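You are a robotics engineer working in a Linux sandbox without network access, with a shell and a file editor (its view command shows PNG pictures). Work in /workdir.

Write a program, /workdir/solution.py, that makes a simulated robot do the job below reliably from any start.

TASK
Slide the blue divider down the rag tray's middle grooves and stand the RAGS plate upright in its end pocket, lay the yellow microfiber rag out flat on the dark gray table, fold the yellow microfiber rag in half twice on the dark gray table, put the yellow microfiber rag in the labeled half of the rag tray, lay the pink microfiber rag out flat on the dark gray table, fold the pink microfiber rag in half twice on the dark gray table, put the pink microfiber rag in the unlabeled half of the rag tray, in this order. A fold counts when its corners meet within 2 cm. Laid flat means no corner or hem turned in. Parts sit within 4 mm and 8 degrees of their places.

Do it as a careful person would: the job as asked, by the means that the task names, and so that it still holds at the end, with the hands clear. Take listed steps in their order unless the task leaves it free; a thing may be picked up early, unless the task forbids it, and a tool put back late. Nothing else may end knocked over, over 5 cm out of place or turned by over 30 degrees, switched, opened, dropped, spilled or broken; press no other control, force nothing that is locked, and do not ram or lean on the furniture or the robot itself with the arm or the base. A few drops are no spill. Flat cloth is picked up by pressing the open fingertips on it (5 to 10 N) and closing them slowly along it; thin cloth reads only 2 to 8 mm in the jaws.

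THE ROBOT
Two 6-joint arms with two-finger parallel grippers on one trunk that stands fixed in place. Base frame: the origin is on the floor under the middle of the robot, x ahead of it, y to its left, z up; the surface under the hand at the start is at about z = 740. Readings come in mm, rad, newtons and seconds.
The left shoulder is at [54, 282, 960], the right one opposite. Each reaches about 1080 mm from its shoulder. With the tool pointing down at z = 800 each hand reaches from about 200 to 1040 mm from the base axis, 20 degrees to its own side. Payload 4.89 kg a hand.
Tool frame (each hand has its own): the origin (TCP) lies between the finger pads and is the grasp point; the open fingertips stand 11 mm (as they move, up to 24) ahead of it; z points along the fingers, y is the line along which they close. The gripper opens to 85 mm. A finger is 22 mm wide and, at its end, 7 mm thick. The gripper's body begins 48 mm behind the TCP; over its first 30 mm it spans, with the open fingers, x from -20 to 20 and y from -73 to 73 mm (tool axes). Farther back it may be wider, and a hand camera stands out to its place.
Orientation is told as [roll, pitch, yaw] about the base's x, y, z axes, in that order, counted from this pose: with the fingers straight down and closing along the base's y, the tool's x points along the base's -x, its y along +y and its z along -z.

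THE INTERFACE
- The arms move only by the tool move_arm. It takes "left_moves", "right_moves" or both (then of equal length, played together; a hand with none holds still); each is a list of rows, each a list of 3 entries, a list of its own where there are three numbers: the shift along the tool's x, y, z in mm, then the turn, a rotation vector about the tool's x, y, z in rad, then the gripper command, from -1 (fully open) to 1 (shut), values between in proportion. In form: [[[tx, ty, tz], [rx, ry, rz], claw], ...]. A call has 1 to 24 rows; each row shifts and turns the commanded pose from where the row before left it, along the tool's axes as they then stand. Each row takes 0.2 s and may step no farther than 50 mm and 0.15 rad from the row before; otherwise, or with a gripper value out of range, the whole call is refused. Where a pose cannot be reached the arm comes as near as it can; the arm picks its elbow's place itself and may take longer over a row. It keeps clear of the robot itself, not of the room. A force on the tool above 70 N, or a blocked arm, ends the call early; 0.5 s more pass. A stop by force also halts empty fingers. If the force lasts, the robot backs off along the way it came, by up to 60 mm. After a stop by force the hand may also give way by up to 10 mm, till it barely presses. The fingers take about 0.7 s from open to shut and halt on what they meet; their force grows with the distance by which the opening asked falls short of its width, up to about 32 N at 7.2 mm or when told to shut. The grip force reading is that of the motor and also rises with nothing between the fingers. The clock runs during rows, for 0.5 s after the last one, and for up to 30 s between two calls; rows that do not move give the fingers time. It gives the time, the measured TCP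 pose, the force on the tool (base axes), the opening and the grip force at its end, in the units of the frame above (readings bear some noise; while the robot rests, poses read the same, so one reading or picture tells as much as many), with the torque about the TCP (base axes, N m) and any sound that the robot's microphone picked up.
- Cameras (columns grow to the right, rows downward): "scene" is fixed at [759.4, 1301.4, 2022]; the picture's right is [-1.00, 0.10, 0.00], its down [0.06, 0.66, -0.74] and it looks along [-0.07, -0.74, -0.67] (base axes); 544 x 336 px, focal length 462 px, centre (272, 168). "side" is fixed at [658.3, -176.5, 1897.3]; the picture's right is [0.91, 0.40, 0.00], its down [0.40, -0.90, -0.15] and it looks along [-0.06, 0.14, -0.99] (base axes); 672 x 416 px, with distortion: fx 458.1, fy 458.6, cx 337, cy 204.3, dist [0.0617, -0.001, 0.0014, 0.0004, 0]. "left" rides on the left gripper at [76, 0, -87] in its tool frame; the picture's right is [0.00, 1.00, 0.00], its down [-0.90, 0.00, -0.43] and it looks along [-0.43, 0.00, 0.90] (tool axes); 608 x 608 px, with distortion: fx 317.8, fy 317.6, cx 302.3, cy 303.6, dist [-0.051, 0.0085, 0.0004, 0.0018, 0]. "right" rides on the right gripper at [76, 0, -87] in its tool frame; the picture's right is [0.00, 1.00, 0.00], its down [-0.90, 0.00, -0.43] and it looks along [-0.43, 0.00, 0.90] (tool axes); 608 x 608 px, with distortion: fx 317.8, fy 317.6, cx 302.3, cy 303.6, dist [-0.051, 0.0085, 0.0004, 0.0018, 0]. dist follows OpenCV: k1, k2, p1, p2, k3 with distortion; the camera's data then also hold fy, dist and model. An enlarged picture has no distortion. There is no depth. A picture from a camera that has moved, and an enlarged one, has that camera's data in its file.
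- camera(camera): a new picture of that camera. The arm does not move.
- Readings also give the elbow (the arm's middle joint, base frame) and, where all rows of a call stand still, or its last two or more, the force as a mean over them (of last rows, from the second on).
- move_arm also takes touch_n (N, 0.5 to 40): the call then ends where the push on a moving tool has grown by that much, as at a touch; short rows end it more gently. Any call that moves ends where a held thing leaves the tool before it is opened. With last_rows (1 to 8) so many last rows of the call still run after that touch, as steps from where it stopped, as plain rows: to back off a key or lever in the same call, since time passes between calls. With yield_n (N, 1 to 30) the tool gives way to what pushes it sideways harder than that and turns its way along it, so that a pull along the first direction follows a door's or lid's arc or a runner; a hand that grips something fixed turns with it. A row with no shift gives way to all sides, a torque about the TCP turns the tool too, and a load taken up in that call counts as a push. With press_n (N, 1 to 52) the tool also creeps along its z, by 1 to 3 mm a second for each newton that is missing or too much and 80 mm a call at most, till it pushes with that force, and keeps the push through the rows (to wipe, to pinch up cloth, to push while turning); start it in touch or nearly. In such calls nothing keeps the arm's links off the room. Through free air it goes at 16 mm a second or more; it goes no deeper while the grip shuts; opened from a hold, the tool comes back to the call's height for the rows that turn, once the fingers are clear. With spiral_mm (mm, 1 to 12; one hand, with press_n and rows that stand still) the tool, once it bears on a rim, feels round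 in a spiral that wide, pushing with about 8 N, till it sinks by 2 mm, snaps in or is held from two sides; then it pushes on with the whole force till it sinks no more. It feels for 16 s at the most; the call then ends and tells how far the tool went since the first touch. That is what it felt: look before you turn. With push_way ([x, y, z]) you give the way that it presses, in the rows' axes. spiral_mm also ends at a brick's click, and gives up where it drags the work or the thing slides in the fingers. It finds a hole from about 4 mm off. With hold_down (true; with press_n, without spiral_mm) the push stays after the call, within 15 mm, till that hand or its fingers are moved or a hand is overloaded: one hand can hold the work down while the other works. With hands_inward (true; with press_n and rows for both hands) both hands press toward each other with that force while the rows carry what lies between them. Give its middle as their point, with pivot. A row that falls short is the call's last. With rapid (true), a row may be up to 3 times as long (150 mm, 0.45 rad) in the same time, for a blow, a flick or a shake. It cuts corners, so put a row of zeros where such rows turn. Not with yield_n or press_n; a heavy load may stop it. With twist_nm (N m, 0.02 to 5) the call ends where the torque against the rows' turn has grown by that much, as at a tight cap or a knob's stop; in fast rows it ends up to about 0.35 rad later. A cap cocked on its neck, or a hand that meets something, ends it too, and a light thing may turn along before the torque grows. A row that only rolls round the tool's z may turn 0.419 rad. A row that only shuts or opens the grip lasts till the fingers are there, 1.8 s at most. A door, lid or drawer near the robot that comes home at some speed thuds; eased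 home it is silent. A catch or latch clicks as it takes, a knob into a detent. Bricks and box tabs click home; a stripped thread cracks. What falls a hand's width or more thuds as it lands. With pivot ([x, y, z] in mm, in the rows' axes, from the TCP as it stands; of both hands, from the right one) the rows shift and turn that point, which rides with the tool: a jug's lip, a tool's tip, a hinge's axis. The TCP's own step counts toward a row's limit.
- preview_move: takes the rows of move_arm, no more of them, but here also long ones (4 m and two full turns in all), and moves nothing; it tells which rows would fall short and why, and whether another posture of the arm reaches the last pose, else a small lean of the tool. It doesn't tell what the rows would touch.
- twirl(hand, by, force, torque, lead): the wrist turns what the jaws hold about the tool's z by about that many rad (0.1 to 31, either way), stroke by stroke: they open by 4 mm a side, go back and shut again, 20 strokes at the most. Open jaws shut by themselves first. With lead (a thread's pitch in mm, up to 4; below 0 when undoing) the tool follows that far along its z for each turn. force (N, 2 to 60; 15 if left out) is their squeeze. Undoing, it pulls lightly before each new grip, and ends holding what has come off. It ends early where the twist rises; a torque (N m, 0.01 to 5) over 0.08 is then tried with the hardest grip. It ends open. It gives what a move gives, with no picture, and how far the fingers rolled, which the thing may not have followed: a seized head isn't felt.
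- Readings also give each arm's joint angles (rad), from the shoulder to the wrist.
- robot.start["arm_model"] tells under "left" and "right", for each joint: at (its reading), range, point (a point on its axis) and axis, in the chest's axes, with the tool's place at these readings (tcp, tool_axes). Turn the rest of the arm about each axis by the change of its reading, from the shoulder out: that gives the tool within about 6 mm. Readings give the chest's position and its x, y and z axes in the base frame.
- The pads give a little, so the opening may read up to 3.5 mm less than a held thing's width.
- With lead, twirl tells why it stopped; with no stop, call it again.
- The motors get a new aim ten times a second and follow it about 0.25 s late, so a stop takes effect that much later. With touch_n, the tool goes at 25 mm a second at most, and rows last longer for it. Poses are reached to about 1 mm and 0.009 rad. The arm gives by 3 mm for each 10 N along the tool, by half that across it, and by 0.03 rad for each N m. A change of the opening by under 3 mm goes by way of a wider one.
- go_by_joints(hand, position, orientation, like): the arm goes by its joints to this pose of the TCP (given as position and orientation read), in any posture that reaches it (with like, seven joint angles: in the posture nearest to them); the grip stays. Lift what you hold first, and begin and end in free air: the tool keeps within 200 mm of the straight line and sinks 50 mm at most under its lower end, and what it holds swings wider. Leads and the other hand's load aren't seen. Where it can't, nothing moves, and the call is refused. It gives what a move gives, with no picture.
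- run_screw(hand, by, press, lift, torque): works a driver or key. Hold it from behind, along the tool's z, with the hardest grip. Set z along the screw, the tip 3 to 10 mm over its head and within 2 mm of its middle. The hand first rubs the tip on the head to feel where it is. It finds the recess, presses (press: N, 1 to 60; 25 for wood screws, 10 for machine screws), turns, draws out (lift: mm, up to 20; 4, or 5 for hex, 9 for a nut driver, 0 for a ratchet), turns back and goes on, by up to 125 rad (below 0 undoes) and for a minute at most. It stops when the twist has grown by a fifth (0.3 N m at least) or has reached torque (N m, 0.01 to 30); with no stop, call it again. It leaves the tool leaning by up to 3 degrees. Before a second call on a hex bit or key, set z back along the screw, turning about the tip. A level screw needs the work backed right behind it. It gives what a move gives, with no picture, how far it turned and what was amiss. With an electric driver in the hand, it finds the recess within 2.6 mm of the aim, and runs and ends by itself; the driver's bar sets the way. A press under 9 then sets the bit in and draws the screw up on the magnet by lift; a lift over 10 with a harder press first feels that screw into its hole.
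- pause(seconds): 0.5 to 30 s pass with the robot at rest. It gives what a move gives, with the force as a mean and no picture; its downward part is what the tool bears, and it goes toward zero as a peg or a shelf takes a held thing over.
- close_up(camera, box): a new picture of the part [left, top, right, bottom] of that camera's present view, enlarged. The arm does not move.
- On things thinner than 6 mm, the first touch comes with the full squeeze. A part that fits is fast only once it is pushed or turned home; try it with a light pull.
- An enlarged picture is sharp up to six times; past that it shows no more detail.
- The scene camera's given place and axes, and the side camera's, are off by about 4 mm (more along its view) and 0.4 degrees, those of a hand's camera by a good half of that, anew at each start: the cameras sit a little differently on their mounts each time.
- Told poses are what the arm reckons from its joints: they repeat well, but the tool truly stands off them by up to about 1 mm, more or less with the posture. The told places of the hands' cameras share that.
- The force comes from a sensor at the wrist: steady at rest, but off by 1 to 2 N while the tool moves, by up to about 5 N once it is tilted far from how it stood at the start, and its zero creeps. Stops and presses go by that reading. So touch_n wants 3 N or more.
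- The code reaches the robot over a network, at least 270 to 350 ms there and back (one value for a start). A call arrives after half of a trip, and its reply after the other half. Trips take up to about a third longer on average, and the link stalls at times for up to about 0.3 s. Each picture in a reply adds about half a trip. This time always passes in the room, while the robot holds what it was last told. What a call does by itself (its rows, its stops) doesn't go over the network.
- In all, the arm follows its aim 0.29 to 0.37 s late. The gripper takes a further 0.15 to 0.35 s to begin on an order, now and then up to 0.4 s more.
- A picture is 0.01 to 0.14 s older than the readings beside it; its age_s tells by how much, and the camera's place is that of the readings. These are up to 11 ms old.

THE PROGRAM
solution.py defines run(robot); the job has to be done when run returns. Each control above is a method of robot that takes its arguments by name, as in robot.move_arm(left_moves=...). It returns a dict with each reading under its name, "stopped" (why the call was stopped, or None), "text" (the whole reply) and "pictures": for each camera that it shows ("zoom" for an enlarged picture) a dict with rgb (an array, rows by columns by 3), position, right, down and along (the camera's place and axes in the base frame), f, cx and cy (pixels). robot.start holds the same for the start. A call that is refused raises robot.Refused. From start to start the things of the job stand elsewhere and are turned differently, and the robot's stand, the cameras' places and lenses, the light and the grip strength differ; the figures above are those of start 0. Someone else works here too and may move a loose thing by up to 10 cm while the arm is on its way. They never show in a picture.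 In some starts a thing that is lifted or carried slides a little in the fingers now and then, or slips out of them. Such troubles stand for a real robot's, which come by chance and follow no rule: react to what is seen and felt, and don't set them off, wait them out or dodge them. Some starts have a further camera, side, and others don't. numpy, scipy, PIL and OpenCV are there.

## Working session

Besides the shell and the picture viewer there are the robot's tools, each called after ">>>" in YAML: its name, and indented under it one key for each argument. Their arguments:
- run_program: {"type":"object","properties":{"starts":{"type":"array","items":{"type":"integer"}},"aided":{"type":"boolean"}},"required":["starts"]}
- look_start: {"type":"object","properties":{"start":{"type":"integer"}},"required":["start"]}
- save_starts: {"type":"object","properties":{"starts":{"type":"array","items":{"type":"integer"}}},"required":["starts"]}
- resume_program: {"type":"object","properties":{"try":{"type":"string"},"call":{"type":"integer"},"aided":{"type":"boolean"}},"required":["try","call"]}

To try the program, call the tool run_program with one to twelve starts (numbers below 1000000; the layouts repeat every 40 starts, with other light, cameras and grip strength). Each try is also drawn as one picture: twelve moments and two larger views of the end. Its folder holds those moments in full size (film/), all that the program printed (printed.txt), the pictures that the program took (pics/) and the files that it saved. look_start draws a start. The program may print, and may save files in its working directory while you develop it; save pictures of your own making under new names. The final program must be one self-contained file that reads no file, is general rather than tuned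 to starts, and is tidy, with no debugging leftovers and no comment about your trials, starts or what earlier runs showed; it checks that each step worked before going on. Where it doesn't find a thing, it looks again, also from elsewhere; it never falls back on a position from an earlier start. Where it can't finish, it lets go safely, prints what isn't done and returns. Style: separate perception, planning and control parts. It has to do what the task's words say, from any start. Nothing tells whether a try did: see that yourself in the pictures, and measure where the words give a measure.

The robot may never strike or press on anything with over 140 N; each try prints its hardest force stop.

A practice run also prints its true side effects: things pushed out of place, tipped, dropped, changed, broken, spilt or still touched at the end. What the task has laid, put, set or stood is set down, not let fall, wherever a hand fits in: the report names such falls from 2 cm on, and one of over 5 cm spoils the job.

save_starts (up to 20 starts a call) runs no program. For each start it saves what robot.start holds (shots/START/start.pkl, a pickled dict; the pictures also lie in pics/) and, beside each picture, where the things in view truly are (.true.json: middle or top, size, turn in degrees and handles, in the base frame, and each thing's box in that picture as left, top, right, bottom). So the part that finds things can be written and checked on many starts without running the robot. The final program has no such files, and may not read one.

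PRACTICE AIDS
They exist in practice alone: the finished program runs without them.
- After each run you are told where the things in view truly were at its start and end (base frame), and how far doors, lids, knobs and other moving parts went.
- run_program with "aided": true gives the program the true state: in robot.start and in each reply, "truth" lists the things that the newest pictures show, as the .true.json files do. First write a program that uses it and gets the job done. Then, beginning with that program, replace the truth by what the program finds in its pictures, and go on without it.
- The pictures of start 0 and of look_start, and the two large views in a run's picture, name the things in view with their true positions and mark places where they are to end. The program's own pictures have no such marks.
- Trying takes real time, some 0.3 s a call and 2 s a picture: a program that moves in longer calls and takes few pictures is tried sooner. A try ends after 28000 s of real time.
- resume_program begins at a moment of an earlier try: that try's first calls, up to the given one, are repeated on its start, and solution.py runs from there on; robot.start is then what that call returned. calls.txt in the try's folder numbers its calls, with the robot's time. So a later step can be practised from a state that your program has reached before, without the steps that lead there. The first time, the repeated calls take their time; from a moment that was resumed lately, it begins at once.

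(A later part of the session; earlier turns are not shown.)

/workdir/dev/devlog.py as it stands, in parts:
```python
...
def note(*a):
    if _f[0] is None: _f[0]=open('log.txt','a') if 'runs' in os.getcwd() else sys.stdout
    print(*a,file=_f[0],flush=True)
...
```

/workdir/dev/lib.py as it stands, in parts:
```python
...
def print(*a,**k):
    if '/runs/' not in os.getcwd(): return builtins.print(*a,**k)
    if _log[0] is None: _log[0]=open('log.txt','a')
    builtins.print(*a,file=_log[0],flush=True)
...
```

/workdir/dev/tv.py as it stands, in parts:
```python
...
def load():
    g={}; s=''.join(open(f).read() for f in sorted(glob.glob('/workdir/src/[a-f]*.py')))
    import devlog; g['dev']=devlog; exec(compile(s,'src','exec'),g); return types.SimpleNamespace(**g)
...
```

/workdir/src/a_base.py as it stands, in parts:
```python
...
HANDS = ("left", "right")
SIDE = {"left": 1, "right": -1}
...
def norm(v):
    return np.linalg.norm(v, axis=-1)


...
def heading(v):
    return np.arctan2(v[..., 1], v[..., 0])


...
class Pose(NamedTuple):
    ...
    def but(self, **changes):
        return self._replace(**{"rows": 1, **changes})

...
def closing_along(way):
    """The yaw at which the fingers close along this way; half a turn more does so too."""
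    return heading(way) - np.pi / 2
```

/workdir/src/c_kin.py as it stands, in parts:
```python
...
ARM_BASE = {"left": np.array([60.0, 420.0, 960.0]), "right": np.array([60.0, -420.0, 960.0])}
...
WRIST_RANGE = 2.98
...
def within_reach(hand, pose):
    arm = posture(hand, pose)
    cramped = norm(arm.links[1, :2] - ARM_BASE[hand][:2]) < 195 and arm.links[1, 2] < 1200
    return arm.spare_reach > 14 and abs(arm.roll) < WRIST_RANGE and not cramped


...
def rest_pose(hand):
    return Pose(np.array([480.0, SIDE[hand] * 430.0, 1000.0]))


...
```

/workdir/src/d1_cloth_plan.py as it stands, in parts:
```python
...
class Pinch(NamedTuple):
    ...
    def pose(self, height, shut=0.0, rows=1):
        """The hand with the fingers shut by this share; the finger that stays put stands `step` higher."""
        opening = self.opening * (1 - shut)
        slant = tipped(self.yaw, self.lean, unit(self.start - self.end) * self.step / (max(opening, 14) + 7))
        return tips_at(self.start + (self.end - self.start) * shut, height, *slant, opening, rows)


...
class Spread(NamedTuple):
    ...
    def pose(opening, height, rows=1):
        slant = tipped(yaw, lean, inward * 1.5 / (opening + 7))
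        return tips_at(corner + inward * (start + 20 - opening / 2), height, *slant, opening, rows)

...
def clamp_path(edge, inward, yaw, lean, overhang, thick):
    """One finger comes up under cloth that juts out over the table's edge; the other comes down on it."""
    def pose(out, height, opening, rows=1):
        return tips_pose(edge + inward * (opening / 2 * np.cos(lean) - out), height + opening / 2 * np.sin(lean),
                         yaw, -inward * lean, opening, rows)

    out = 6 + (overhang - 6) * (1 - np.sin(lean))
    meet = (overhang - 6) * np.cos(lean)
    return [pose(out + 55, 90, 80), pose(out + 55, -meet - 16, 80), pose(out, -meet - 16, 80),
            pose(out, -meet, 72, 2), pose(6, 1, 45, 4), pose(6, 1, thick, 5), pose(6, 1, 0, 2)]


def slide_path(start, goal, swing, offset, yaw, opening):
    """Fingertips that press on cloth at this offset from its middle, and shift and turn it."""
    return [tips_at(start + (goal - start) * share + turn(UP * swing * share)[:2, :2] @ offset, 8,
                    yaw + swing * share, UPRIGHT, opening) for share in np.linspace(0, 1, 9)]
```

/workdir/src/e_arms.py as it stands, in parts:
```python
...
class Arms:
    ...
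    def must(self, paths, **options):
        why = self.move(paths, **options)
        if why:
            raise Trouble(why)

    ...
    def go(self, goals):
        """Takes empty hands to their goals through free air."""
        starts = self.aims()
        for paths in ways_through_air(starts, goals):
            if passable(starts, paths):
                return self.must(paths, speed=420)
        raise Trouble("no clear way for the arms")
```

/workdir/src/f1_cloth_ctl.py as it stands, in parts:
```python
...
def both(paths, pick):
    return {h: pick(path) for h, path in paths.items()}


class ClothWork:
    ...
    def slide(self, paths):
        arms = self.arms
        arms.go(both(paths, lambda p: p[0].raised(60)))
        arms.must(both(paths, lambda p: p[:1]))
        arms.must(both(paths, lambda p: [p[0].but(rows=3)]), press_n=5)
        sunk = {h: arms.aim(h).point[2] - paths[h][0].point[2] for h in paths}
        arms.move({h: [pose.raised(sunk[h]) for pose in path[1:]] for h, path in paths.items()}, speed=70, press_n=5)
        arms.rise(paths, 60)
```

```bash
cd /workdir; cat dev/devlog.py dev/head.py dev/t_k.py dev/t_fold.py build.py
```

```text
import os,re,time,pickle,cv2,sys,numpy as np
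n=int(re.search(r'start(\d+)',os.getcwd()).group(1)) if 'start' in os.getcwd() else 0
var=n//40; opt={}; seen={}; truth={}; _f=[None]; count=[0]; robot=None
np.set_printoptions(precision=1,suppress=True,linewidth=200)
def note(*a):
    if _f[0] is None: _f[0]=open('log.txt','a') if 'runs' in os.getcwd() else sys.stdout
    print(*a,file=_f[0],flush=True)
def moved(arms,paths,rows,why,options):
    r=arms.reading; f=sys._getframe(2)
    while f.f_code.co_name in('move','must','go','rise'): f=f.f_back
    ex=[l for l in r['text'].split('\n') if not re.match(r'(left_|right_|chest|clock|left joints|right joints|stops so far|hardest press)',l)]
    note(f"[{r['clock']:.1f} #{robot.calls}] {f.f_code.co_name}:{f.f_lineno} n={rows}",*options,*[f"{h[0]} {np.round(r[h+'_position']).astype(int).tolist()} F{r[h+'_ft_force']} w{r[h+'_gripper_width']}" for h in paths],*[e[:170] for e in ex])
class Spy:
    def __init__(s,r):
        global robot
        s.r=r; s.start=r.start; s.Refused=r.Refused; s.calls=0; robot=s; truth.update({t['name']:t for t in r.start.get('truth',[])})
    def __getattr__(s,k):
        def call(**kw):
            s.calls+=1; out=getattr(s.r,k)(**kw); truth.update({t['name']:t for t in out.get('truth',[])})
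            if out.get('pictures'): s.pic=list(out['pictures'].values())[0]
            return out
        return call
def keep(name,colour=None):
    count[0]+=1; nm=f'{count[0]:02d}_{name}'
    pickle.dump((robot.pic,dict(truth)),open(nm+'.pkl','wb')); cv2.imwrite(nm+'.jpg',robot.pic['rgb'][...,::-1])
    t=truth.get(f'{colour} microfiber rag')
    if t:
        oc=seen[name]=np.array(t['own_corners']); d=np.linalg.norm(oc[:,None]-oc[None],axis=-1)
        note('TOP',n,nm,t['lies_open'],int(t['top_z']),str(oc.astype(int).tolist()).replace(' ',''),'sides',[int(d[i,i-1]) for i in range(4)],'max',int(d.max()))
    else: note('TOP',n,nm)
def snap(arms,name,colour='yellow',hands=('left','right')):
    p=np.mean([arms.pose(h).point for h in hands],0); P=arms.look.__func__.__globals__['Picture']
    sc=P((robot.start if 'scene' in robot.start.get('pictures',{}) else scene_start())['pictures']['scene']); arms.look('scene',sc.box_round([p+d for d in([0,0,30],[0,0,-170],[120,0,0],[-120,0,0],[0,140,-80],[0,-140,-80])])); keep(name,colour)
def layout(): return {t['name']:t for t in pickle.load(open(f'/workdir/shots/{n%40}/truth.pkl','rb'))}
def ticket(name='/workdir/tmp/ticket'):
    import fcntl
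    with open(name,'r+') as f:
        fcntl.flock(f,fcntl.LOCK_EX); k=int(f.read() or 0); f.seek(0); f.write(str(k+1)); f.truncate()
    return k
def scene_start(): return pickle.load(open(f'/workdir/shots/{n%40}/start.pkl','rb'))
def corners(colour='yellow'): return np.array(truth[f'{colour} microfiber rag']['own_corners'])
def result(*a):
    with open('/workdir/tmp/results.txt','a') as f: print(os.path.basename(os.getcwd()),*a,file=f)

def cached(run,name):
    import glob
    return pickle.load(open(glob.glob(f'/workdir/runs/{run}/*_{name}.pkl')[0],'rb'))
def spread(c): return int(np.linalg.norm(c[:,None]-c[None],axis=-1).max())
def rel(c): return str((c-c.mean(0)).round().astype(int).tolist()).replace(' ','')

Y='yellow microfiber rag'
class TrueScene:
    def __init__(s):
        T=s.T=dev.layout(); tab=np.array(T['dark gray table']['top']); s.front=tab[0]-289; s.back=s.front+578; s.left=tab[1]+605; s.right=tab[1]-605
        dv=T['tray divider']; s.holder=rectangle((np.array(dv['centre'])+T['label plate']['centre'])/2,np.radians(dv['yaw']),210,75)
        s.tray=rectangle(np.array(T['rag tray']['centre']),np.radians(T['rag tray']['yaw']),196,393)
    def free_y(s,depth,width):
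        return next(y for y in np.arange(0,600,10) if min(gap_between(rectangle(np.array([s.front+depth/2,y]),0,depth,width),o) for o in(s.holder,s.tray))>10)
def prefix(robot):
    A=Arms(dev.Spy(robot)); S=TrueScene(); W=ClothWork(A,S); spot=np.array([S.front+180,S.free_y(370,360)])
    def look(name,c=spot):
        v=W.view('yellow',c); dev.keep(name,'yellow'); return v
    return A,S,W,spot,look

Y='yellow microfiber rag'
class TrueScene:
    def __init__(s):
        T=s.T=dev.layout(); tab=np.array(T['dark gray table']['top']); s.front=tab[0]-289; s.back=s.front+578; s.left=tab[1]+605; s.right=tab[1]-605
        dv=T['tray divider']; s.holder=rectangle((np.array(dv['centre'])+T['label plate']['centre'])/2,np.radians(dv['yaw']),210,75)
        s.tray=rectangle(np.array(T['rag tray']['centre']),np.radians(T['rag tray']['yaw']),196,393)
    def free_y(s,depth,width):
        return next(y for y in np.arange(0,600,10) if min(gap_between(rectangle(np.array([s.front+depth/2,y]),0,depth,width),o) for o in(s.holder,s.tray))>10)
def prefix(robot):
    A=Arms(dev.Spy(robot)); S=TrueScene(); W=ClothWork(A,S); spot=np.array([S.front+180,S.free_y(370,360)])
    def look(name,c=spot):
        v=W.view('yellow',c); dev.keep(name,'yellow'); return v
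    return A,S,W,spot,look
def fold2(A,S,W,look,v,y=110):
    q=v.frame(); m=q.mean(0); line=unit(q[2]+q[3]-q[0]-q[1]); goal=np.array([S.front+147-34,y]); sw=wrap(0-heading(line))
    W.slide({h:slide_path(m,goal,sw,line*SIDE[h]*85,heading(-line*SIDE[h]),80) for h in HANDS})
    v=look('turned',goal); q=v.frame(); near=(q[0]+q[3])/2; far=(q[1]+q[2])/2; u=unit(far-near); over=(S.front-near[0])/u[0]; E=near+u*over; L=norm(far-near)
    dev.note('strip',q,over,L)
    h='left'; lam=.9; yaw=closing_along(u); P=clamp_path(E,u,yaw,lam,over,6); dev.note('reach',[within_reach(h,p) for p in P])
    A.go({h:P[0],'right':rest_pose('right')}); A.must({h:P[1:3]},speed=150); A.must({h:P[3:]},speed=100); dev.snap(A,'clamp',hands=[h])
    bite=over-6; a=E-u*6; b=far-u*bite; R=norm(b-a)/2; c=(a+b)/2
    arc=[tips_pose(c-u*R*np.cos(t),4+t/np.pi*14+.72*R*np.sin(t),yaw,u*np.interp(t,[0,np.pi/2,np.pi],[-lam,0,.7])) for t in np.linspace(0,np.pi,9)[1:]]
    A.must({h:arc[:4]},speed=110); dev.snap(A,'apex',hands=[h]); A.must({h:arc[4:]},speed=110); dev.snap(A,'hover',hands=[h])
    f=lambda k,z,o,r=1:tips_pose(b+u*k,z,yaw,u*.7,o,r)
    A.move({h:[f(0,14,0),f(0,19,16,3),f(0,19,16),f(bite+15,22,16,4),f(bite+25,70,16)]},speed=100)
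    return look('fold2',c+u*50)
def carry(A,S,W,look,v,k):
    q=v.frame(); m=q.mean(0); d=unit(q[k]-m); reach=norm(q[k]-m); goal=np.array([S.front+reach-42,40]); sw=wrap(np.pi-heading(d)); h='right'
    A.go({'left':rest_pose('left')})
    for fl in(0,np.pi):
        P=slide_path(m,goal,sw,d*0,closing_along(d)+fl,80)
        if untwisted(h,P) and all(within_reach(h,p) for p in P): break
    W.slide({h:P}); v=look('atedge',goal); o=v.outline; tip=o[np.argmin(o[:,0])]; q=v.frame(); m=q.mean(0); k=np.argmin(q[:,0]); u=unit(m-q[k]); over=(S.front-q[k][0])/u[0]; E=q[k]+u*over
    c=np.array(S.T['labeled half of the rag tray']['top'][:2]); ty=np.radians(S.T['rag tray']['yaw'])
    g=max([direction(ty+np.pi/4+i*np.pi/2) for i in range(4)],key=lambda g:g@unit([-1,0])); rot=wrap(heading(g)-heading(-u))
    lam=.9
    for fl in(0,np.pi):
        yaw=closing_along(u)+fl; P=clamp_path(E,u,yaw,lam,over,10); T=[P[0],held_at(h,c,100,yaw+rot)]
        if untwisted(h,T) and all(within_reach(h,p) for p in P+T): break
    dev.note('corner',over,u,yaw)
    A.go({h:P[0],'left':rest_pose('left')}); A.must({h:P[1:3]},speed=150); A.must({h:P[3:]},speed=100); dev.snap(A,'clamp2',hands=[h])
    bite=over-6; L=208-bite
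    A.must({h:[tips_pose(E+u*L*.8*(1-np.cos(t)),4+L*np.sin(t),yaw,-u*lam*(1-t/1.57)) for t in(.4,.8,1.2,1.57)]+[tips_pose(E+u*L*.8,L+85,yaw,UPRIGHT)]},speed=110)
    dev.snap(A,'carry',hands=[h]); yaw+=rot; e=c+g*(104-bite); f=lambda k,z,ln=0,o=0,r=1:tips_pose(e-g*k,z+3,yaw,g*ln,o,r)
    A.move({h:[f(L-10,L+85),f(L-10,L+12)]},speed=160)
    A.move({h:[f(L-35,L-5),f(.55*L,.72*L,.2),f(.22*L,.38*L,.35),f(0,16,.4)]},speed=90); dev.snap(A,'laid',hands=[h])
    A.move({h:[f(0,18,.4,20,3),f(0,18,.4,20),f(14,34,.3,20,3),f(22,60,.1,20),f(22,110,0,20)]},speed=100)
    A.go({h:held_at(h,c+[5,0],250,0.,opening=85)}); A.look(h,[150,50,450,350]); dev.keep('tray','yellow')
def run(robot):
    A,S,W,spot,look=prefix(robot)
    y=S.free_y(230,340); c=np.array([S.front+130,y]); pic,tr=dev.cached(f'011_start{dev.n}','fold1')
    try:
        v=fold2(A,S,W,look,RagView(Picture(pic),'yellow',c)); carry(A,S,W,look,v,2)
    except Trouble as e: dev.note('TROUBLE',e)
    dev.result(*[f'{k} {dev.rel(c)} {dev.spread(c)};' for k,c in dev.seen.items() if k in('hover','fold2','atedge','carry','laid','tray')])

Y='yellow microfiber rag'
class TrueScene:
    def __init__(s):
        T=s.T=dev.layout(); tab=np.array(T['dark gray table']['top']); s.front=tab[0]-289; s.back=s.front+578; s.left=tab[1]+605; s.right=tab[1]-605
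        dv=T['tray divider']; s.holder=rectangle((np.array(dv['centre'])+T['label plate']['centre'])/2,np.radians(dv['yaw']),210,75)
        s.tray=rectangle(np.array(T['rag tray']['centre']),np.radians(T['rag tray']['yaw']),196,393)
    def free_y(s,depth,width):
        return next(y for y in np.arange(0,600,10) if min(gap_between(rectangle(np.array([s.front+depth/2,y]),0,depth,width),o) for o in(s.holder,s.tray))>10)
def prefix(robot):
    A=Arms(dev.Spy(robot)); S=TrueScene(); W=ClothWork(A,S); spot=np.array([S.front+180,S.free_y(370,360)])
    def look(name,c=spot):
        v=W.view('yellow',c); dev.keep(name,'yellow'); return v
    return A,S,W,spot,look
def flatten(A,S,W,spot,look):
    c=np.array(S.T['pink microfiber rag']['centre'][:2],float); p=plan_pinch('left',c,c,0.,60); W.pinch({'left':p},8); q=np.array([S.back-115,S.left-130])
    A.move({'left':[p.pose(200,True),held_at('left',q,200,0.),held_at('left',q,40,0.),held_at('left',q,38,0.,opening=70,rows=3),held_at('left',q,140,0.,opening=70)]})
    v=look('a',np.array(S.T[Y]['centre'][:2])); oc=np.array(dev.truth[Y]['own_corners']); o=v.outline; g={}
    for h,k in(('left',3),('right',2)):
        q=oc[k,:2]; i=np.argmin(norm(o-q)); g[h]=(q,unit(sum(unit(o[(i+k*25)%len(o)]-o[(i+k*4)%len(o)]) for k in(1,-1))))
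    W.spread(plan_spread(A.aims(),g,spot),spot)
    for k in range(2):
        v=look('p'); q=v.frame(); m=q.mean(0)
        W.spread(plan_spread(A.aims(),{h:(v.outline[np.argmin(norm(v.outline-q[i]))],unit(m-q[i])) for h,i in(('left',3),('right',0))},spot),spot)
        v=look('q'); q=v.frame(); m=q.mean(0); d=v.missing(q); dev.note('miss',d)
        for l,r in((3,0),(2,1)):
            jobs={}
            for h,i in(('left',l),('right',r)):
                dn=unit(m-q[i]); y=closing_along(dn); y0=-SIDE[h]*np.pi/2
                if d[i]>5: jobs[h]=(q[i],dn,np.clip(2*d[i]+12,36,58),y0+wrap(2*(y-y0))/2)
            if jobs: W.iron(jobs)
def folds(A,S,W,spot,look):
    v=look('flat'); q=v.frame(); dev.note('miss',v.missing(q)); y=S.free_y(230,340)
    W.fold(plan_fold(q.mean(0),unit(q[2]+q[3]-q[0]-q[1]),118,50,0.,S.front,y),9); c=np.array([S.front+130,y])
    v=look('fold1',c); q=v.frame(); dev.note('frame',norm(q-np.roll(q,1,0)),v.missing(q))
    line=unit(q[1]+q[2]-q[0]-q[3]); y=S.free_y(230,260)
    for sg in(1,-1):
        f=plan_fold(q.mean(0),line*sg,50,56,.27,S.front,y); path={h:[f.pinches[h].pose(5)]+f.lift[h]+f.lay[h] for h in HANDS}
        ok=all(untwisted(h,path[h]) for h in HANDS),passable({h:unwound(h,path[h][0]) for h in HANDS},path); dev.note('fold2',sg,ok,clearance({h:path[h][0] for h in HANDS}))
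        if all(ok): break
    W.fold(f,12); c=np.array([S.front+130,y])
    v=look('fold2',c); q=v.frame(); dev.note('frame',norm(q-np.roll(q,1,0)),v.missing(q)); return v
def carry(A,S,W,v,w=46):
    q=v.frame(); e=(q[1]+q[2])/2; dn=unit(q.mean(0)-e); h='right'; T=S.T
    c=np.array(T['labeled half of the rag tray']['top'][:2]); ty=np.radians(T['rag tray']['yaw'])
    u=max([direction(ty+k*np.pi/2) for k in range(4)],key=lambda u:u@unit([1,-1])); rot=wrap(heading(u)-heading(-dn))
    p=edge_pinch(h,e,dn,closing_along(-dn)+np.pi,w); A.go({'left':rest_pose('left')}); W.pinch({h:p},10); L=147-w+3
    A.move({h:[tips_at(p.end+dn*L*(1-np.cos(a)),6+L*np.sin(a),p.yaw,p.lean) for a in(.4,.8,1.2,1.57)]+[tips_at(p.end+dn*L,L+90,p.yaw,p.lean)]},speed=100)
    dev.snap(A,'carry',hands=[h]); yaw=p.yaw+rot; e=c+u*(73-w+3); f=lambda k,z,ln=0,o=0,r=1:held_at(h,e-u*k,z+3,yaw,u*ln,o,r)
    A.move({h:[f(L+8,L+90),f(L+8,L+14)]},speed=160)
    A.move({h:[f(L-20,L-3),f(.55*L,.72*L,.2),f(.22*L,.38*L,.25),f(0,10,.25)]},speed=90)
    A.move({h:[f(-6,10,.25,26,3),f(-6,10,.25,26),f(-22,28,.1,26),f(-22,100,0,26)]})
    A.go({h:held_at(h,c+[5,0],250,0.,opening=85)}); A.look(h,[150,50,450,350]); dev.keep('tray','yellow')
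def run(robot):
    A,S,W,spot,look=a=prefix(robot)
    try:
        flatten(*a); carry(A,S,W,folds(*a))
    except Trouble as e: dev.note('TROUBLE',e)
import sys,glob,re
final='final' in sys.argv; tail=[a for a in sys.argv[1:] if a.endswith('.py')]
files=sorted(glob.glob('/workdir/src/[a-f]*.py'))+(tail or sorted(glob.glob('/workdir/src/g*.py')))
s=''.join(open(f).read() for f in files)
if final: s=''.join(l for l in s.splitlines(True) if not l.rstrip().endswith('#dev'))
else: s=s.replace('\nTABLE_Z = ',"import sys; sys.path.insert(0,'/workdir/dev'); import devlog as dev\nTABLE_Z = ",1)
open('/workdir/solution.py','w').write(s); compile(s,'solution.py','exec'); print(len(s.splitlines()),'lines')
```

```bash
cd /workdir; python3 - <<'E'
import re
p='src/c_kin.py'; s=open(p).read()
s=s.replace("""    cramped = norm(arm.links[1, :2] - ARM_BASE[hand][:2]) < 195 and arm.links[1, 2] < 1200
    return arm.spare_reach > 14 and abs(arm.roll) < WRIST_RANGE and not cramped""","""    joint = arm.links[1, :3]
    cramped = norm(joint[:2] - ARM_BASE[hand][:2]) < 195 and joint[2] < 1200
    on_trunk = joint[0] < 248 and joint[2] < 868
    return arm.spare_reach > 14 and abs(arm.roll) < WRIST_RANGE and not cramped and not on_trunk""")
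open(p,'w').write(s)
E
cat tmp/fk.py dev/fake.py dev/t_c.py; tail -20 tmp/results.txt; python3 - <<'E'
import pickle
for n in range(20):
    T={t['name']:t for t in pickle.load(open(f'/workdir/shots/{n}/truth.pkl','rb'))}
    print(n,[round(v) for v in T['dark gray table']['top']], round(T['dark gray table']['top'][0]-289))
E
```

```text
import sys,runpy,pickle,glob; sys.path.insert(0,'/workdir/dev'); import fake,devlog as dev, numpy as np
dev.n=5; g=runpy.run_path('/workdir/solution.py'); L=g['run'].__globals__
dev.keep=lambda *a:None; dev.snap=lambda *a,**k:None; dev.result=print
frames=iter([[[377,36],[671,36],[671,184],[377,184]],[[524,36],[671,36],[671,184],[524,184]],[[369,40],[473,-64],[577,40],[473,144]]])
class V:
    def __init__(s): s.q=np.array(next(frames),float); s.outline=s.q
    def frame(s): return s.q
L['ClothWork'].view=lambda s,c,m:V()
L['Arms'].look=lambda *a:None
g['run'](fake.Fake(5,None))
"kinematic stand-in for the robot, to shake out coding slips"
import numpy as np,pickle
from scipy.spatial.transform import Rotation as Rot
R0=np.diag([-1.,1,-1])
class Fake:
    Refused=RuntimeError
    def __init__(s,n,pics):
        s.start=pickle.load(open(f'/workdir/shots/{n}/start.pkl','rb')); s.r=dict(s.start); s.pics=pics
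    def move_arm(s,**kw):
        r=s.r=dict(s.r,text='',stopped=None,pictures={})
        for h in('left','right'):
            rows=kw.get(h+'_moves')
            if not rows: continue
            assert len(rows)<=24
            p=np.array(r[h+'_position']); R=Rot.from_euler('xyz',r[h+'_orientation']).as_matrix()@R0; k=3 if kw.get('rapid') else 1
            for t,w,c in rows:
                assert np.linalg.norm(t)<=50*k and np.linalg.norm(w)<=.15*k,(t,w)
                p=p+R@t; R=R@Rot.from_rotvec(w).as_matrix()
            r[h+'_position']=p.tolist(); r[h+'_orientation']=Rot.from_matrix(R@R0).as_euler('xyz').tolist(); r[h+'_gripper_width']=round(max(3,42.5*(1-c)),1)
        r['clock']+=.2*len(rows or kw.get('left_moves'))+.85
        return r
    def close_up(s,camera,box): return s.pics(camera)
    def preview_move(s,**kw): return {'text':'every row is in reach'}

Y='yellow microfiber rag'
class TrueScene:
    def __init__(s):
        T=s.T=dev.layout(); tab=np.array(T['dark gray table']['top']); s.front=tab[0]-289; s.back=s.front+578; s.left=tab[1]+605; s.right=tab[1]-605
        dv=T['tray divider']; s.holder=rectangle((np.array(dv['centre'])+T['label plate']['centre'])/2,np.radians(dv['yaw']),210,75)
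        s.tray=rectangle(np.array(T['rag tray']['centre']),np.radians(T['rag tray']['yaw']),196,393)
    def free_y(s,depth,width):
        return next(y for y in np.arange(0,600,10) if min(gap_between(rectangle(np.array([s.front+depth/2,y]),0,depth,width),o) for o in(s.holder,s.tray))>10)
def prefix(robot):
    A=Arms(dev.Spy(robot)); S=TrueScene(); W=ClothWork(A,S); spot=np.array([S.front+180,S.free_y(370,360)])
    def look(name,c=spot):
        v=W.view('yellow',c); dev.keep(name,'yellow'); return v
    return A,S,W,spot,look
def carry(A,S,W,e,dn,L,w,u,reach,F=10):
    h='right'; c=np.array(S.T['labeled half of the rag tray']['top'][:2]); rot=wrap(heading(u)-heading(-dn))
    for fl in (0,np.pi):
        p=edge_pinch(h,e,dn,closing_along(-dn)+fl,w,step=7)
        if untwisted(h,[p.pose(5),held_at(h,c,100,p.yaw+rot)]) and all(within_reach(h,x) for x in [p.pose(5),held_at(h,c,100,p.yaw+rot)]): break
    A.go({'left':rest_pose('left')}); W.pinch({h:p},F,16); L=L-w+3
    dev.snap(A,'pinch',hands=[h])
    A.move({h:[tips_at(p.end+dn*L*(1-np.cos(a)),6+L*np.sin(a),p.yaw,p.lean) for a in(.4,.8,1.2,1.57)]+[tips_at(p.end+dn*L,L+90,p.yaw,p.lean)]},speed=100)
    dev.snap(A,'carry',hands=[h]); yaw=p.yaw+rot; e=c+u*(reach-w+3); f=lambda k,z,ln=0,o=0,r=1:held_at(h,e-u*k,z+3,yaw,u*ln,o,r)
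    A.move({h:[f(L+8,L+90),f(L+8,L+14)]},speed=160)
    A.move({h:[f(L-20,L-3),f(.55*L,.72*L,.2),f(.22*L,.38*L,.25),f(0,10,.25)]},speed=90)
    A.move({h:[f(-6,10,.25,26,3),f(-6,10,.25,26),f(-22,28,.1,26),f(-22,100,0,26)]})
    A.go({h:held_at(h,c+[5,0],250,0.,opening=85)}); A.look(h,[150,50,450,350]); dev.keep('tray','yellow')
def run(robot):
    A,S,W,spot,look=prefix(robot); k=dev.ticket()
    y=S.free_y(230,260); c=np.array([S.front+130,y]); pic,tr=dev.cached('017_start5','fold2')
    v=RagView(Picture(pic),'yellow',c); q=v.frame(); m=q.mean(0); ty=np.radians(S.T['rag tray']['yaw'])
    best=lambda off,like:max([direction(ty+off+k*np.pi/2) for k in range(4)],key=lambda u:u@unit(like))
    if k==0: carry(A,S,W,q[0],unit(m-q[0]),208,68,best(np.pi/4,[-1,-1]),104)
    if k==1: e=(q[1]+q[2])/2; carry(A,S,W,e,unit(m-e),147,66,best(0,[1,-1]),73)
    if k==2: e=(q[0]+q[3])/2; carry(A,S,W,e,unit(m-e),147,46,best(0,[-1,0]),73)
    s=dev.seen; dev.result(k,'pinch',dev.rel(s['pinch']),'hang',dev.rel(s['carry']),'end',dev.rel(s['tray']),dev.spread(s['tray']))
014_start5 0 (12, 56, 12) moved [-35  26  20 -25] w [6.1, 4.8] [[-0.07, -0.09, 0.02], [-0.06, 0.12, 0.0]] 2516 56
015_start5 (12, 56, 12, 1) moved [-36  26  18 -27] hang [[-2,-7,6],[3,-1,16],[2,2,-16],[-3,6,-6]] end [[1,-8,2],[16,4,-2],[-13,0,-2],[-4,4,2]] 29
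016_start5 (25, 56, 12, 0) moved [-23  23  20 -18] hang [[-1,-7,5],[-1,-11,24],[3,6,-19],[-2,13,-10]] end [[0,-17,-2],[30,15,2],[-18,-1,-2],[-12,4,1]] 50
017_start5 (12, 76, 16, 0) moved [-31  42  34 -28] hang [[-6,-4,-2],[4,4,11],[2,2,-8],[2,-2,-1]] end [[-4,-5,4],[14,2,-1],[-8,4,-1],[-2,0,-1]] 21
018_start5 (6, 56, 12, 1) moved [-35  23  18 -26] hang [[-1,-2,4],[0,-8,18],[3,2,-16],[-2,8,-6]] end [[2,-13,-1],[18,11,0],[-14,-1,-1],[-6,4,1]] 35
019_start5 0 pinch [[6,3,6],[-8,-16,-3],[-1,8,-2],[2,6,0]] hang [[20,42,119],[-16,-46,-107],[-22,-42,-122],[18,46,111]] end [[-50,-46,0],[52,16,0],[24,46,0],[-26,-16,0]] 118
020_start5 1 pinch [[-4,-5,3],[14,2,-1],[-6,4,-1],[-4,-1,-1]] hang [[8,-47,51],[19,-16,22],[-11,39,-36],[-17,25,-36]] end [[4,-104,-3],[8,-58,5],[-12,122,5],[0,40,-7]] 226
021_start5 2 pinch [[-3,0,2],[8,-12,0],[-4,10,-2],[-1,2,0]] hang [[58,1,151],[-38,7,-60],[-58,18,-61],[38,-27,-31]] end [[-32,-105,-4],[8,50,0],[8,79,-2],[14,-25,4]] 188
022_start5 0 pinch [[0,-2,3],[8,-6,-2],[-4,6,-4],[-4,3,3]] hang [[2,-1,2],[6,-7,-2],[-6,5,-4],[-2,3,4]] end [[-11,-10,0],[18,0,-2],[-5,4,-2],[-1,6,4]] 30
023_start5 1 pinch [[6,-7,6],[7,3,-2],[-9,4,-2],[-4,0,-2]] hang [[-8,-11,14],[4,19,-12],[6,-4,-4],[-2,-4,2]] end [[1,-21,-1],[6,24,-1],[-3,-6,-1],[-3,4,4]] 45
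024_start5
0 [700, -5, 740] 411
1 [700, -105, 740] 411
2 [700, -5, 740] 411
3 [800, -55, 740] 511
4 [750, -5, 740] 461
5 [700, -155, 740] 411
6 [850, -55, 740] 561
7 [650, 45, 740] 361
8 [800, -55, 740] 511
9 [650, -55, 740] 361
10 [850, -105, 740] 561
11 [650, -55, 740] 361
12 [700, 45, 740] 411
13 [800, -105, 740] 511
14 [700, -105, 740] 411
15 [750, -5, 740] 461
16 [750, -105, 740] 461
17 [800, -155, 740] 511
18 [750, 45, 740] 461
19 [700, -55, 740] 411
```

```bash
cd /workdir; python3 - <<'E'
p='dev/t_k.py'; s=open(p).read()
s=s.replace("""    W.slide({h:slide_path(m,goal,sw,line*SIDE[h]*85,heading(-line*SIDE[h]),80) for h in HANDS})
""","""    A.go({'right':rest_pose('right')}); W.slide({'left':slide_path(m,goal,sw,line*0,closing_along(line),84)})
""")
s=s.replace("h='left'; lam=.9; yaw=closing_along(u); P=clamp_path(E,u,yaw,lam,over,6); dev.note('reach',[within_reach(h,p) for p in P])",
"""h='left'; yaw=closing_along(u)
    for lam in np.arange(.9,.3,-.05):
        P=clamp_path(E,u,yaw,lam,over,6)
        if all(within_reach(h,p) for p in P): break
    dev.note('lam',lam)""")
s=s.replace("""    lam=.9
    for fl in(0,np.pi):
""","""    for lam,fl in itertools.product(np.arange(.9,.3,-.05),(0,np.pi)):
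""")
s=s.replace("dev.note('corner',over,u,yaw)","dev.note('corner',over,u,yaw,lam)")
open(p,'w').write(s)
p='src/d1_cloth_plan.py'; s=open(p).read()
s=s.replace("return [pose(out + 55, 90, 80), pose(out + 55, -meet - 16, 80),","return [pose(overhang + 18, 70, 80), pose(overhang + 18, -meet - 16, 80),")
open(p,'w').write(s)
p='src/f1_cloth_ctl.py'; s=open(p).read()
s=s.replace("arms.must(both(paths, lambda p: [p[0].but(rows=3)]), press_n=5)","arms.must(both(paths, lambda p: [p[0].but(rows=6)]), press_n=6)")
s=s.replace("speed=70, press_n=5)","speed=70, press_n=6)")
open(p,'w').write(s)
p='dev/t_k.py'; s=open(p).read()
E
sed -i 's/xy, 8,$/xy, 8,/' src/d1_cloth_plan.py; grep -n "offset, 8" src/d1_cloth_plan.py; sed -i 's/@ offset, 8,/@ offset, 7,/' src/d1_cloth_plan.py; python3 build.py dev/t_k.py; cd tmp; python3 fk.py
```

```text
157:    return [tips_at(start + (goal - start) * share + turn(UP * swing * share)[:2, :2] @ offset, 8,
763 lines
[1.6 #1] fold2:721 n=4 l [537, 160, 1038] F[0.0, 0.0, 0.0] w85.0 r [480, -430, 1000] F[0.0, 0.0, 0.0] w85.0 
[3.7 #2] slide:699 n=6 l [517, 4, 818] F[0.0, 0.0, 0.0] w84.0 r [480, -430, 1000] F[0.0, 0.0, 0.0] w85.0 
[5.0 #3] slide:700 n=2 l [517, 4, 758] F[0.0, 0.0, 0.0] w84.0 
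[7.0 #4] slide:701 n=6 press_n l [517, 4, 758] F[0.0, 0.0, 0.0] w84.0 
[11.1 #5] slide:703 n=16 press_n l [524, 110, 758] F[0.0, 0.0, 0.0] w84.0 
[12.3 #6] slide:704 n=2 l [524, 110, 818] F[0.0, 0.0, 0.0] w84.0 
strip [[377.  36.]
 [671.  36.]
 [671. 184.]
 [377. 184.]] 34.0 294.0
lam 0.6499999999999998
[14.0 #7] fold2:729 n=4 l [383, 110, 845] F[0.0, 0.0, 0.0] w80.0 r [480, -430, 1000] F[0.0, 0.0, 0.0] w85.0 
[16.0 #8] fold2:729 n=6 l [418, 110, 736] F[0.0, 0.0, 0.0] w80.0 
[19.4 #9] fold2:729 n=13 l [390, 110, 760] F[0.0, 0.0, 0.0] w3 
[22.3 #10] fold2:732 n=10 l [524, 110, 861] F[0.0, 0.0, 0.0] w3 
[25.2 #11] fold2:732 n=10 l [659, 110, 777] F[0.0, 0.0, 0.0] w3 
[28.4 #12] fold2:734 n=12 l [712, 110, 829] F[0.0, 0.0, 0.0] w16.0 
[30.9 #13] carry:738 n=8 l [480, 430, 1000] F[0.0, 0.0, 0.0] w85.0 r [480, -430, 1000] F[0.0, 0.0, 0.0] w85.0 
[33.5 #14] slide:699 n=9 l [480, 430, 1000] F[0.0, 0.0, 0.0] w85.0 r [598, 110, 820] F[0.0, 0.0, 0.0] w80.0 
[34.8 #15] slide:700 n=2 r [598, 110, 760] F[0.0, 0.0, 0.0] w80.0 
[36.8 #16] slide:701 n=6 press_n r [598, 110, 760] F[0.0, 0.0, 0.0] w80.0 
[42.4 #17] slide:703 n=24 press_n r [473, 40, 760] F[0.0, 0.0, 0.0] w80.0 
[43.7 #18] slide:704 n=2 r [473, 40, 820] F[0.0, 0.0, 0.0] w80.0 
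corner 42.0 [1. 0.] -1.5707963267948966 0.6999999999999998
[46.9 #19] carry:749 n=12 l [480, 430, 1000] F[0.0, 0.0, 0.0] w85.0 r [373, 40, 846] F[0.0, 0.0, 0.0] w80.0 
[49.0 #20] carry:749 n=6 r [414, 40, 732] F[0.0, 0.0, 0.0] w80.0 
[52.4 #21] carry:749 n=13 r [389, 40, 760] F[0.0, 0.0, 0.0] w3 
[56.9 #22] carry:751 n=18 r [549, 40, 1021] F[0.0, 0.0, 0.0] w3 
[61.8 #23] carry:753 n=20 r [639, -470, 951] F[0.0, 0.0, 0.0] w3 
[65.6 #24] carry:754 n=15 r [499, -568, 781] F[0.0, 0.0, 0.0] w3 
[68.8 #25] carry:755 n=12 r [524, -550, 877] F[0.0, 0.0, 0.0] w20.0 
[70.7 #26] carry:756 n=5 l [480, 430, 1000] F[0.0, 0.0, 0.0] w85.0 r [567, -524, 1001] F[0.0, 0.0, 0.0] w85.0 
```

>>> resume_program:
  try: "011_start5"
  call: 60
  aided: true

```text
start 5: the program ran to its end; ended at 231 s after 39 calls; force stops 0; side effects: none; picture: runs/026_start5/film.png
truly, at the start (base frame, mm): rag tray middle [577.0, -434.0, 765.0], turned -10.0 degrees; tray divider middle [821.0, -219.0, 775.0], turned -91.0 degrees; label plate middle [777.0, -218.0, 775.0], turned -91.0 degrees; yellow microfiber rag middle [505.0, 171.0, 756.0], its own corners [[546.0, 241.0, 741.0], [463.0, 176.0, 763.0], [439.0, 50.0, 743.0], [585.0, 208.0, 742.0]], 29% lying open; dark gray table top [700.0, -155.0, 740.0], turned -90.0 degrees; labeled half of the rag tray top [562.0, -524.0, 743.0], turned -10.0 degrees; pink microfiber rag middle [788.0, 116.0, 763.0], its own corners [[846.0, 201.0, 741.0], [790.0, 142.0, 741.0], [868.0, 11.0, 754.0], [722.0, 134.0, 741.0]], 30% lying open; unlabeled half of the rag tray top [594.0, -335.0, 743.0], turned -10.0 degrees; divider holder middle [799.0, -219.0, 754.0], turned -91.0 degrees
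truly, at the end (base frame, mm): rag tray middle [573.0, -439.0, 765.0], turned -10.0 degrees; tray divider middle [821.0, -219.0, 775.0], turned -91.0 degrees; label plate middle [777.0, -218.0, 775.0], turned -91.0 degrees; yellow microfiber rag middle [547.0, -539.0, 751.0], its own corners [[477.0, -597.0, 745.0], [467.0, -592.0, 753.0], [467.0, -592.0, 754.0], [492.0, -596.0, 745.0]], 24% lying open; dark gray table top [700.0, -155.0, 740.0], turned -90.0 degrees; labeled half of the rag tray top [557.0, -529.0, 743.0], turned -10.0 degrees; pink microfiber rag middle [877.0, 333.0, 761.0], its own corners [[919.0, 422.0, 759.0], [920.0, 317.0, 741.0], [928.0, 231.0, 742.0], [825.0, 343.0, 741.0]], 21% lying open; unlabeled half of the rag tray top [590.0, -340.0, 743.0], turned -10.0 degrees
```

```bash
cd /workdir; cat runs/026_start5/log.txt; tail -1 tmp/results.txt; ls runs/026_start5; cat mont.py
```

```text
[143.7 #1] fold2:721 n=3 l [546, -1, 1041] F[-0.1, 0.3, 0.2] w85.1 r [480, -429, 1000] F[-0.1, 0.1, 0.7] w85.1
[145.7 #2] slide:699 n=5 l [517, 4, 818] F[0.9, -0.6, 1.0] w85.1 r [480, -429, 1000] F[-0.1, 0.1, 0.4] w85.1
[147.0 #3] slide:700 n=2 l [516, 4, 758] F[0.8, 0.2, 0.8] w85.1
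[149.2 #4] slide:701 n=6 press_n l [518, 4, 752] F[-1.5, 0.5, 6.4] w85.7
[153.3 #5] slide:703 n=16 press_n l [524, 109, 753] F[-0.1, -1.5, 4.9] w85.1
[154.7 #6] slide:704 n=2 l [523, 110, 810] F[0.4, 0.4, -0.3] w84.4
[157.1 #7] view:655 n=7 l [530, 109, 1041] F[-0.3, 0.4, 0.2] w84.4 r [474, -240, 1022] F[-0.1, -0.7, -0.1] w85.1
TOP 5 01_turned 0.46 760 [[668,173,741],[385,164,728],[380,164,721],[656,163,741]] sides [15, 283, 8, 276] max 288
strip [[381.9  38.2]
 [670.1  46.6]
 [673.  177.2]
 [378.3 167.6]] 30.900529849624938 291.56955
lam 0.6999999999999998
[160.9 #9] fold2:729 n=8 l [383, 104, 847] F[0.3, -1.3, 0.0] w82.1 r [479, -430, 999] F[-0.9, -0.6, 0.4] w85.1
[163.1 #10] fold2:729 n=6 l [419, 104, 740] F[-1.0, -1.7, 0.1] w80.4
[166.6 #11] fold2:729 n=13 l [387, 104, 759] F[-6.3, 0.8, 0.3] w4.0
TOP 5 02_clamp 0.45 762 [[668,173,741],[378,163,749],[372,163,750],[656,163,741]] sides [15, 290, 6, 284] max 296
[170.1 #13] fold2:732 n=10 l [526, 109, 863] F[-0.7, 0.2, -0.9] w2.9
TOP 5 03_apex 0.27 867 [[668,173,741],[511,166,857],[508,166,865],[656,163,741]] sides [15, 195, 8, 193] max 202
[173.6 #15] fold2:732 n=10 l [663, 111, 777] F[0.2, 0.7, 0.3] w2.9
TOP 5 04_hover 0.23 785 [[668,175,741],[665,159,778],[668,169,779],[656,165,741]] sides [15, 40, 10, 40] max 40
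[177.6 #17] fold2:734 n=12 l [712, 113, 829] F[0.3, 1.0, 0.1] w16.0
[180.4 #18] view:655 n=8 l [581, 109, 1041] F[-0.1, -0.5, 0.2] w85.1 r [526, -241, 1022] F[-0.2, -0.3, 0.4] w85.1
TOP 5 05_fold2 0.24 760 [[668,178,741],[682,169,751],[682,173,752],[657,167,741]] sides [15, 19, 4, 27] max 27
[183.4 #20] carry:738 n=7 l [478, 430, 1000] F[0.3, -0.3, 0.4] w85.1 r [526, -241, 1022] F[-0.5, -0.3, 0.2] w85.1
[185.9 #21] slide:699 n=7 l [479, 430, 1000] F[0.0, -0.1, 0.5] w85.1 r [608, 109, 820] F[0.1, 0.0, 1.0] w81.1
[187.4 #22] slide:700 n=2 r [608, 109, 760] F[0.5, 0.4, 1.1] w81.1
[189.6 #23] slide:701 n=6 press_n r [609, 109, 757] F[-0.2, 0.1, 4.8] w80.8
[195.4 #24] slide:703 n=24 press_n r [470, 40, 757] F[0.5, 0.2, 5.2] w81.1
[196.7 #25] slide:704 n=2 r [470, 39, 814] F[0.1, -0.1, 0.6] w80.4
[199.1 #26] view:655 n=7 l [477, 40, 1041] F[-0.8, 0.2, 0.3] w85.1 r [419, -310, 1021] F[-0.8, -0.2, 1.0] w84.4
TOP 5 06_atedge 0.24 761 [[384,26,733],[376,39,746],[374,37,747],[397,27,740]] sides [14, 20, 3, 26] max 26
corner 42.338376147964915 [1. 0.] -1.5534835932751645 0.6999999999999998
[202.4 #28] carry:749 n=8 l [478, 429, 1000] F[-0.4, -0.4, -0.2] w85.1 r [373, 34, 846] F[0.8, -0.4, 2.7] w80.4
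[204.5 #29] carry:749 n=6 r [415, 35, 732] F[0.9, -0.1, 2.5] w80.4
[209.0 #30] carry:749 n=13 r [390, 35, 763] F[2.0, -2.1, 10.9] w4.0
TOP 5 07_clamp2 0.23 775 [[391,26,761],[382,38,771],[381,38,775],[402,27,748]] sides [17, 18, 4, 35] max 35
[214.1 #32] carry:751 n=18 r [549, 40, 1018] F[0.0, -0.1, 0.0] w3.6
TOP 5 08_carry 0.12 1032 [[549,30,1017],[549,42,1030],[551,43,1032],[549,31,1000]] sides [17, 17, 3, 34] max 34
[219.6 #34] carry:753 n=20 r [639, -470, 952] F[-0.8, 0.1, 1.0] w3.6
[223.5 #35] carry:754 n=15 r [500, -569, 781] F[0.4, 0.2, 2.8] w3.6
TOP 5 09_laid 0.22 794 [[505,-577,779],[494,-570,791],[493,-568,794],[510,-572,763]] sides [17, 17, 3, 35] max 35
[227.4 #37] carry:755 n=12 r [524, -550, 878] F[-0.2, -0.3, 0.9] w19.9
[230.0 #38] carry:756 n=5 l [478, 430, 1000] F[-0.3, 0.5, -0.3] w85.1 r [567, -524, 1001] F[-0.9, -0.1, 0.5] w85.1
TOP 5 10_tray 0.24 763 [[477,-597,745],[467,-592,753],[467,-592,754],[492,-596,745]] sides [15, 13, 1, 26] max 26
026_start5 hover [[4,8,-19],[1,-8,18],[4,2,19],[-8,-2,-19]] 40; fold2 [[-4,6,-5],[10,-3,5],[10,1,6],[-15,-5,-5]] 27; atedge [[1,-6,-8],[-7,7,4],[-9,5,6],[14,-5,-2]] 26; carry [[0,-6,-3],[0,6,10],[2,6,12],[0,-6,-20]] 34; laid [[4,-5,-3],[-6,2,9],[-8,4,12],[10,0,-19]] 35; tray [[1,-3,-4],[-9,2,4],[-9,2,5],[16,-2,-4]] 26;
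01_turned.jpg
01_turned.pkl
02_clamp.jpg
02_clamp.pkl
03_apex.jpg
03_apex.pkl
04_hover.jpg
04_hover.pkl
05_fold2.jpg
05_fold2.pkl
06_atedge.jpg
06_atedge.pkl
07_clamp2.jpg
07_clamp2.pkl
08_carry.jpg
08_carry.pkl
09_laid.jpg
09_laid.pkl
10_tray.jpg
10_tray.pkl
calls.txt
film
film.png
log.txt
pics
printed.txt
solution.py
import sys,cv2,numpy as np
def mont(files,cols,out,scale=1.0,labels=None):
    ims=[cv2.imread(f) if isinstance(f,str) else f for f in files]
    h=max(i.shape[0] for i in ims if i is not None); w=max(i.shape[1] for i in ims if i is not None)
    h2,w2=int(h*scale),int(w*scale)
    rows=(len(ims)+cols-1)//cols
    M=np.zeros((rows*h2,cols*w2,3),np.uint8)
    for k,i in enumerate(ims):
        if i is None: continue
        i=cv2.resize(i,None,fx=scale,fy=scale,interpolation=cv2.INTER_AREA if scale<1 else cv2.INTER_CUBIC)[:h2,:w2].copy()
        lab=labels[k] if labels else (files[k][-28:] if isinstance(files[k],str) else str(k))
        cv2.putText(i,lab,(3,14),0,0.45,(0,255,0),1)
        M[k//cols*h2:k//cols*h2+i.shape[0],k%cols*w2:k%cols*w2+i.shape[1]]=i
    cv2.imwrite(out,M)
if __name__=='__main__':
    mont(sys.argv[4:],int(sys.argv[2]),sys.argv[1],float(sys.argv[3]))
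```

```bash
cd /workdir; python3 mont.py v/a.png 4 0.7 runs/026_start5/*.jpg
```

```text
(no output)
```

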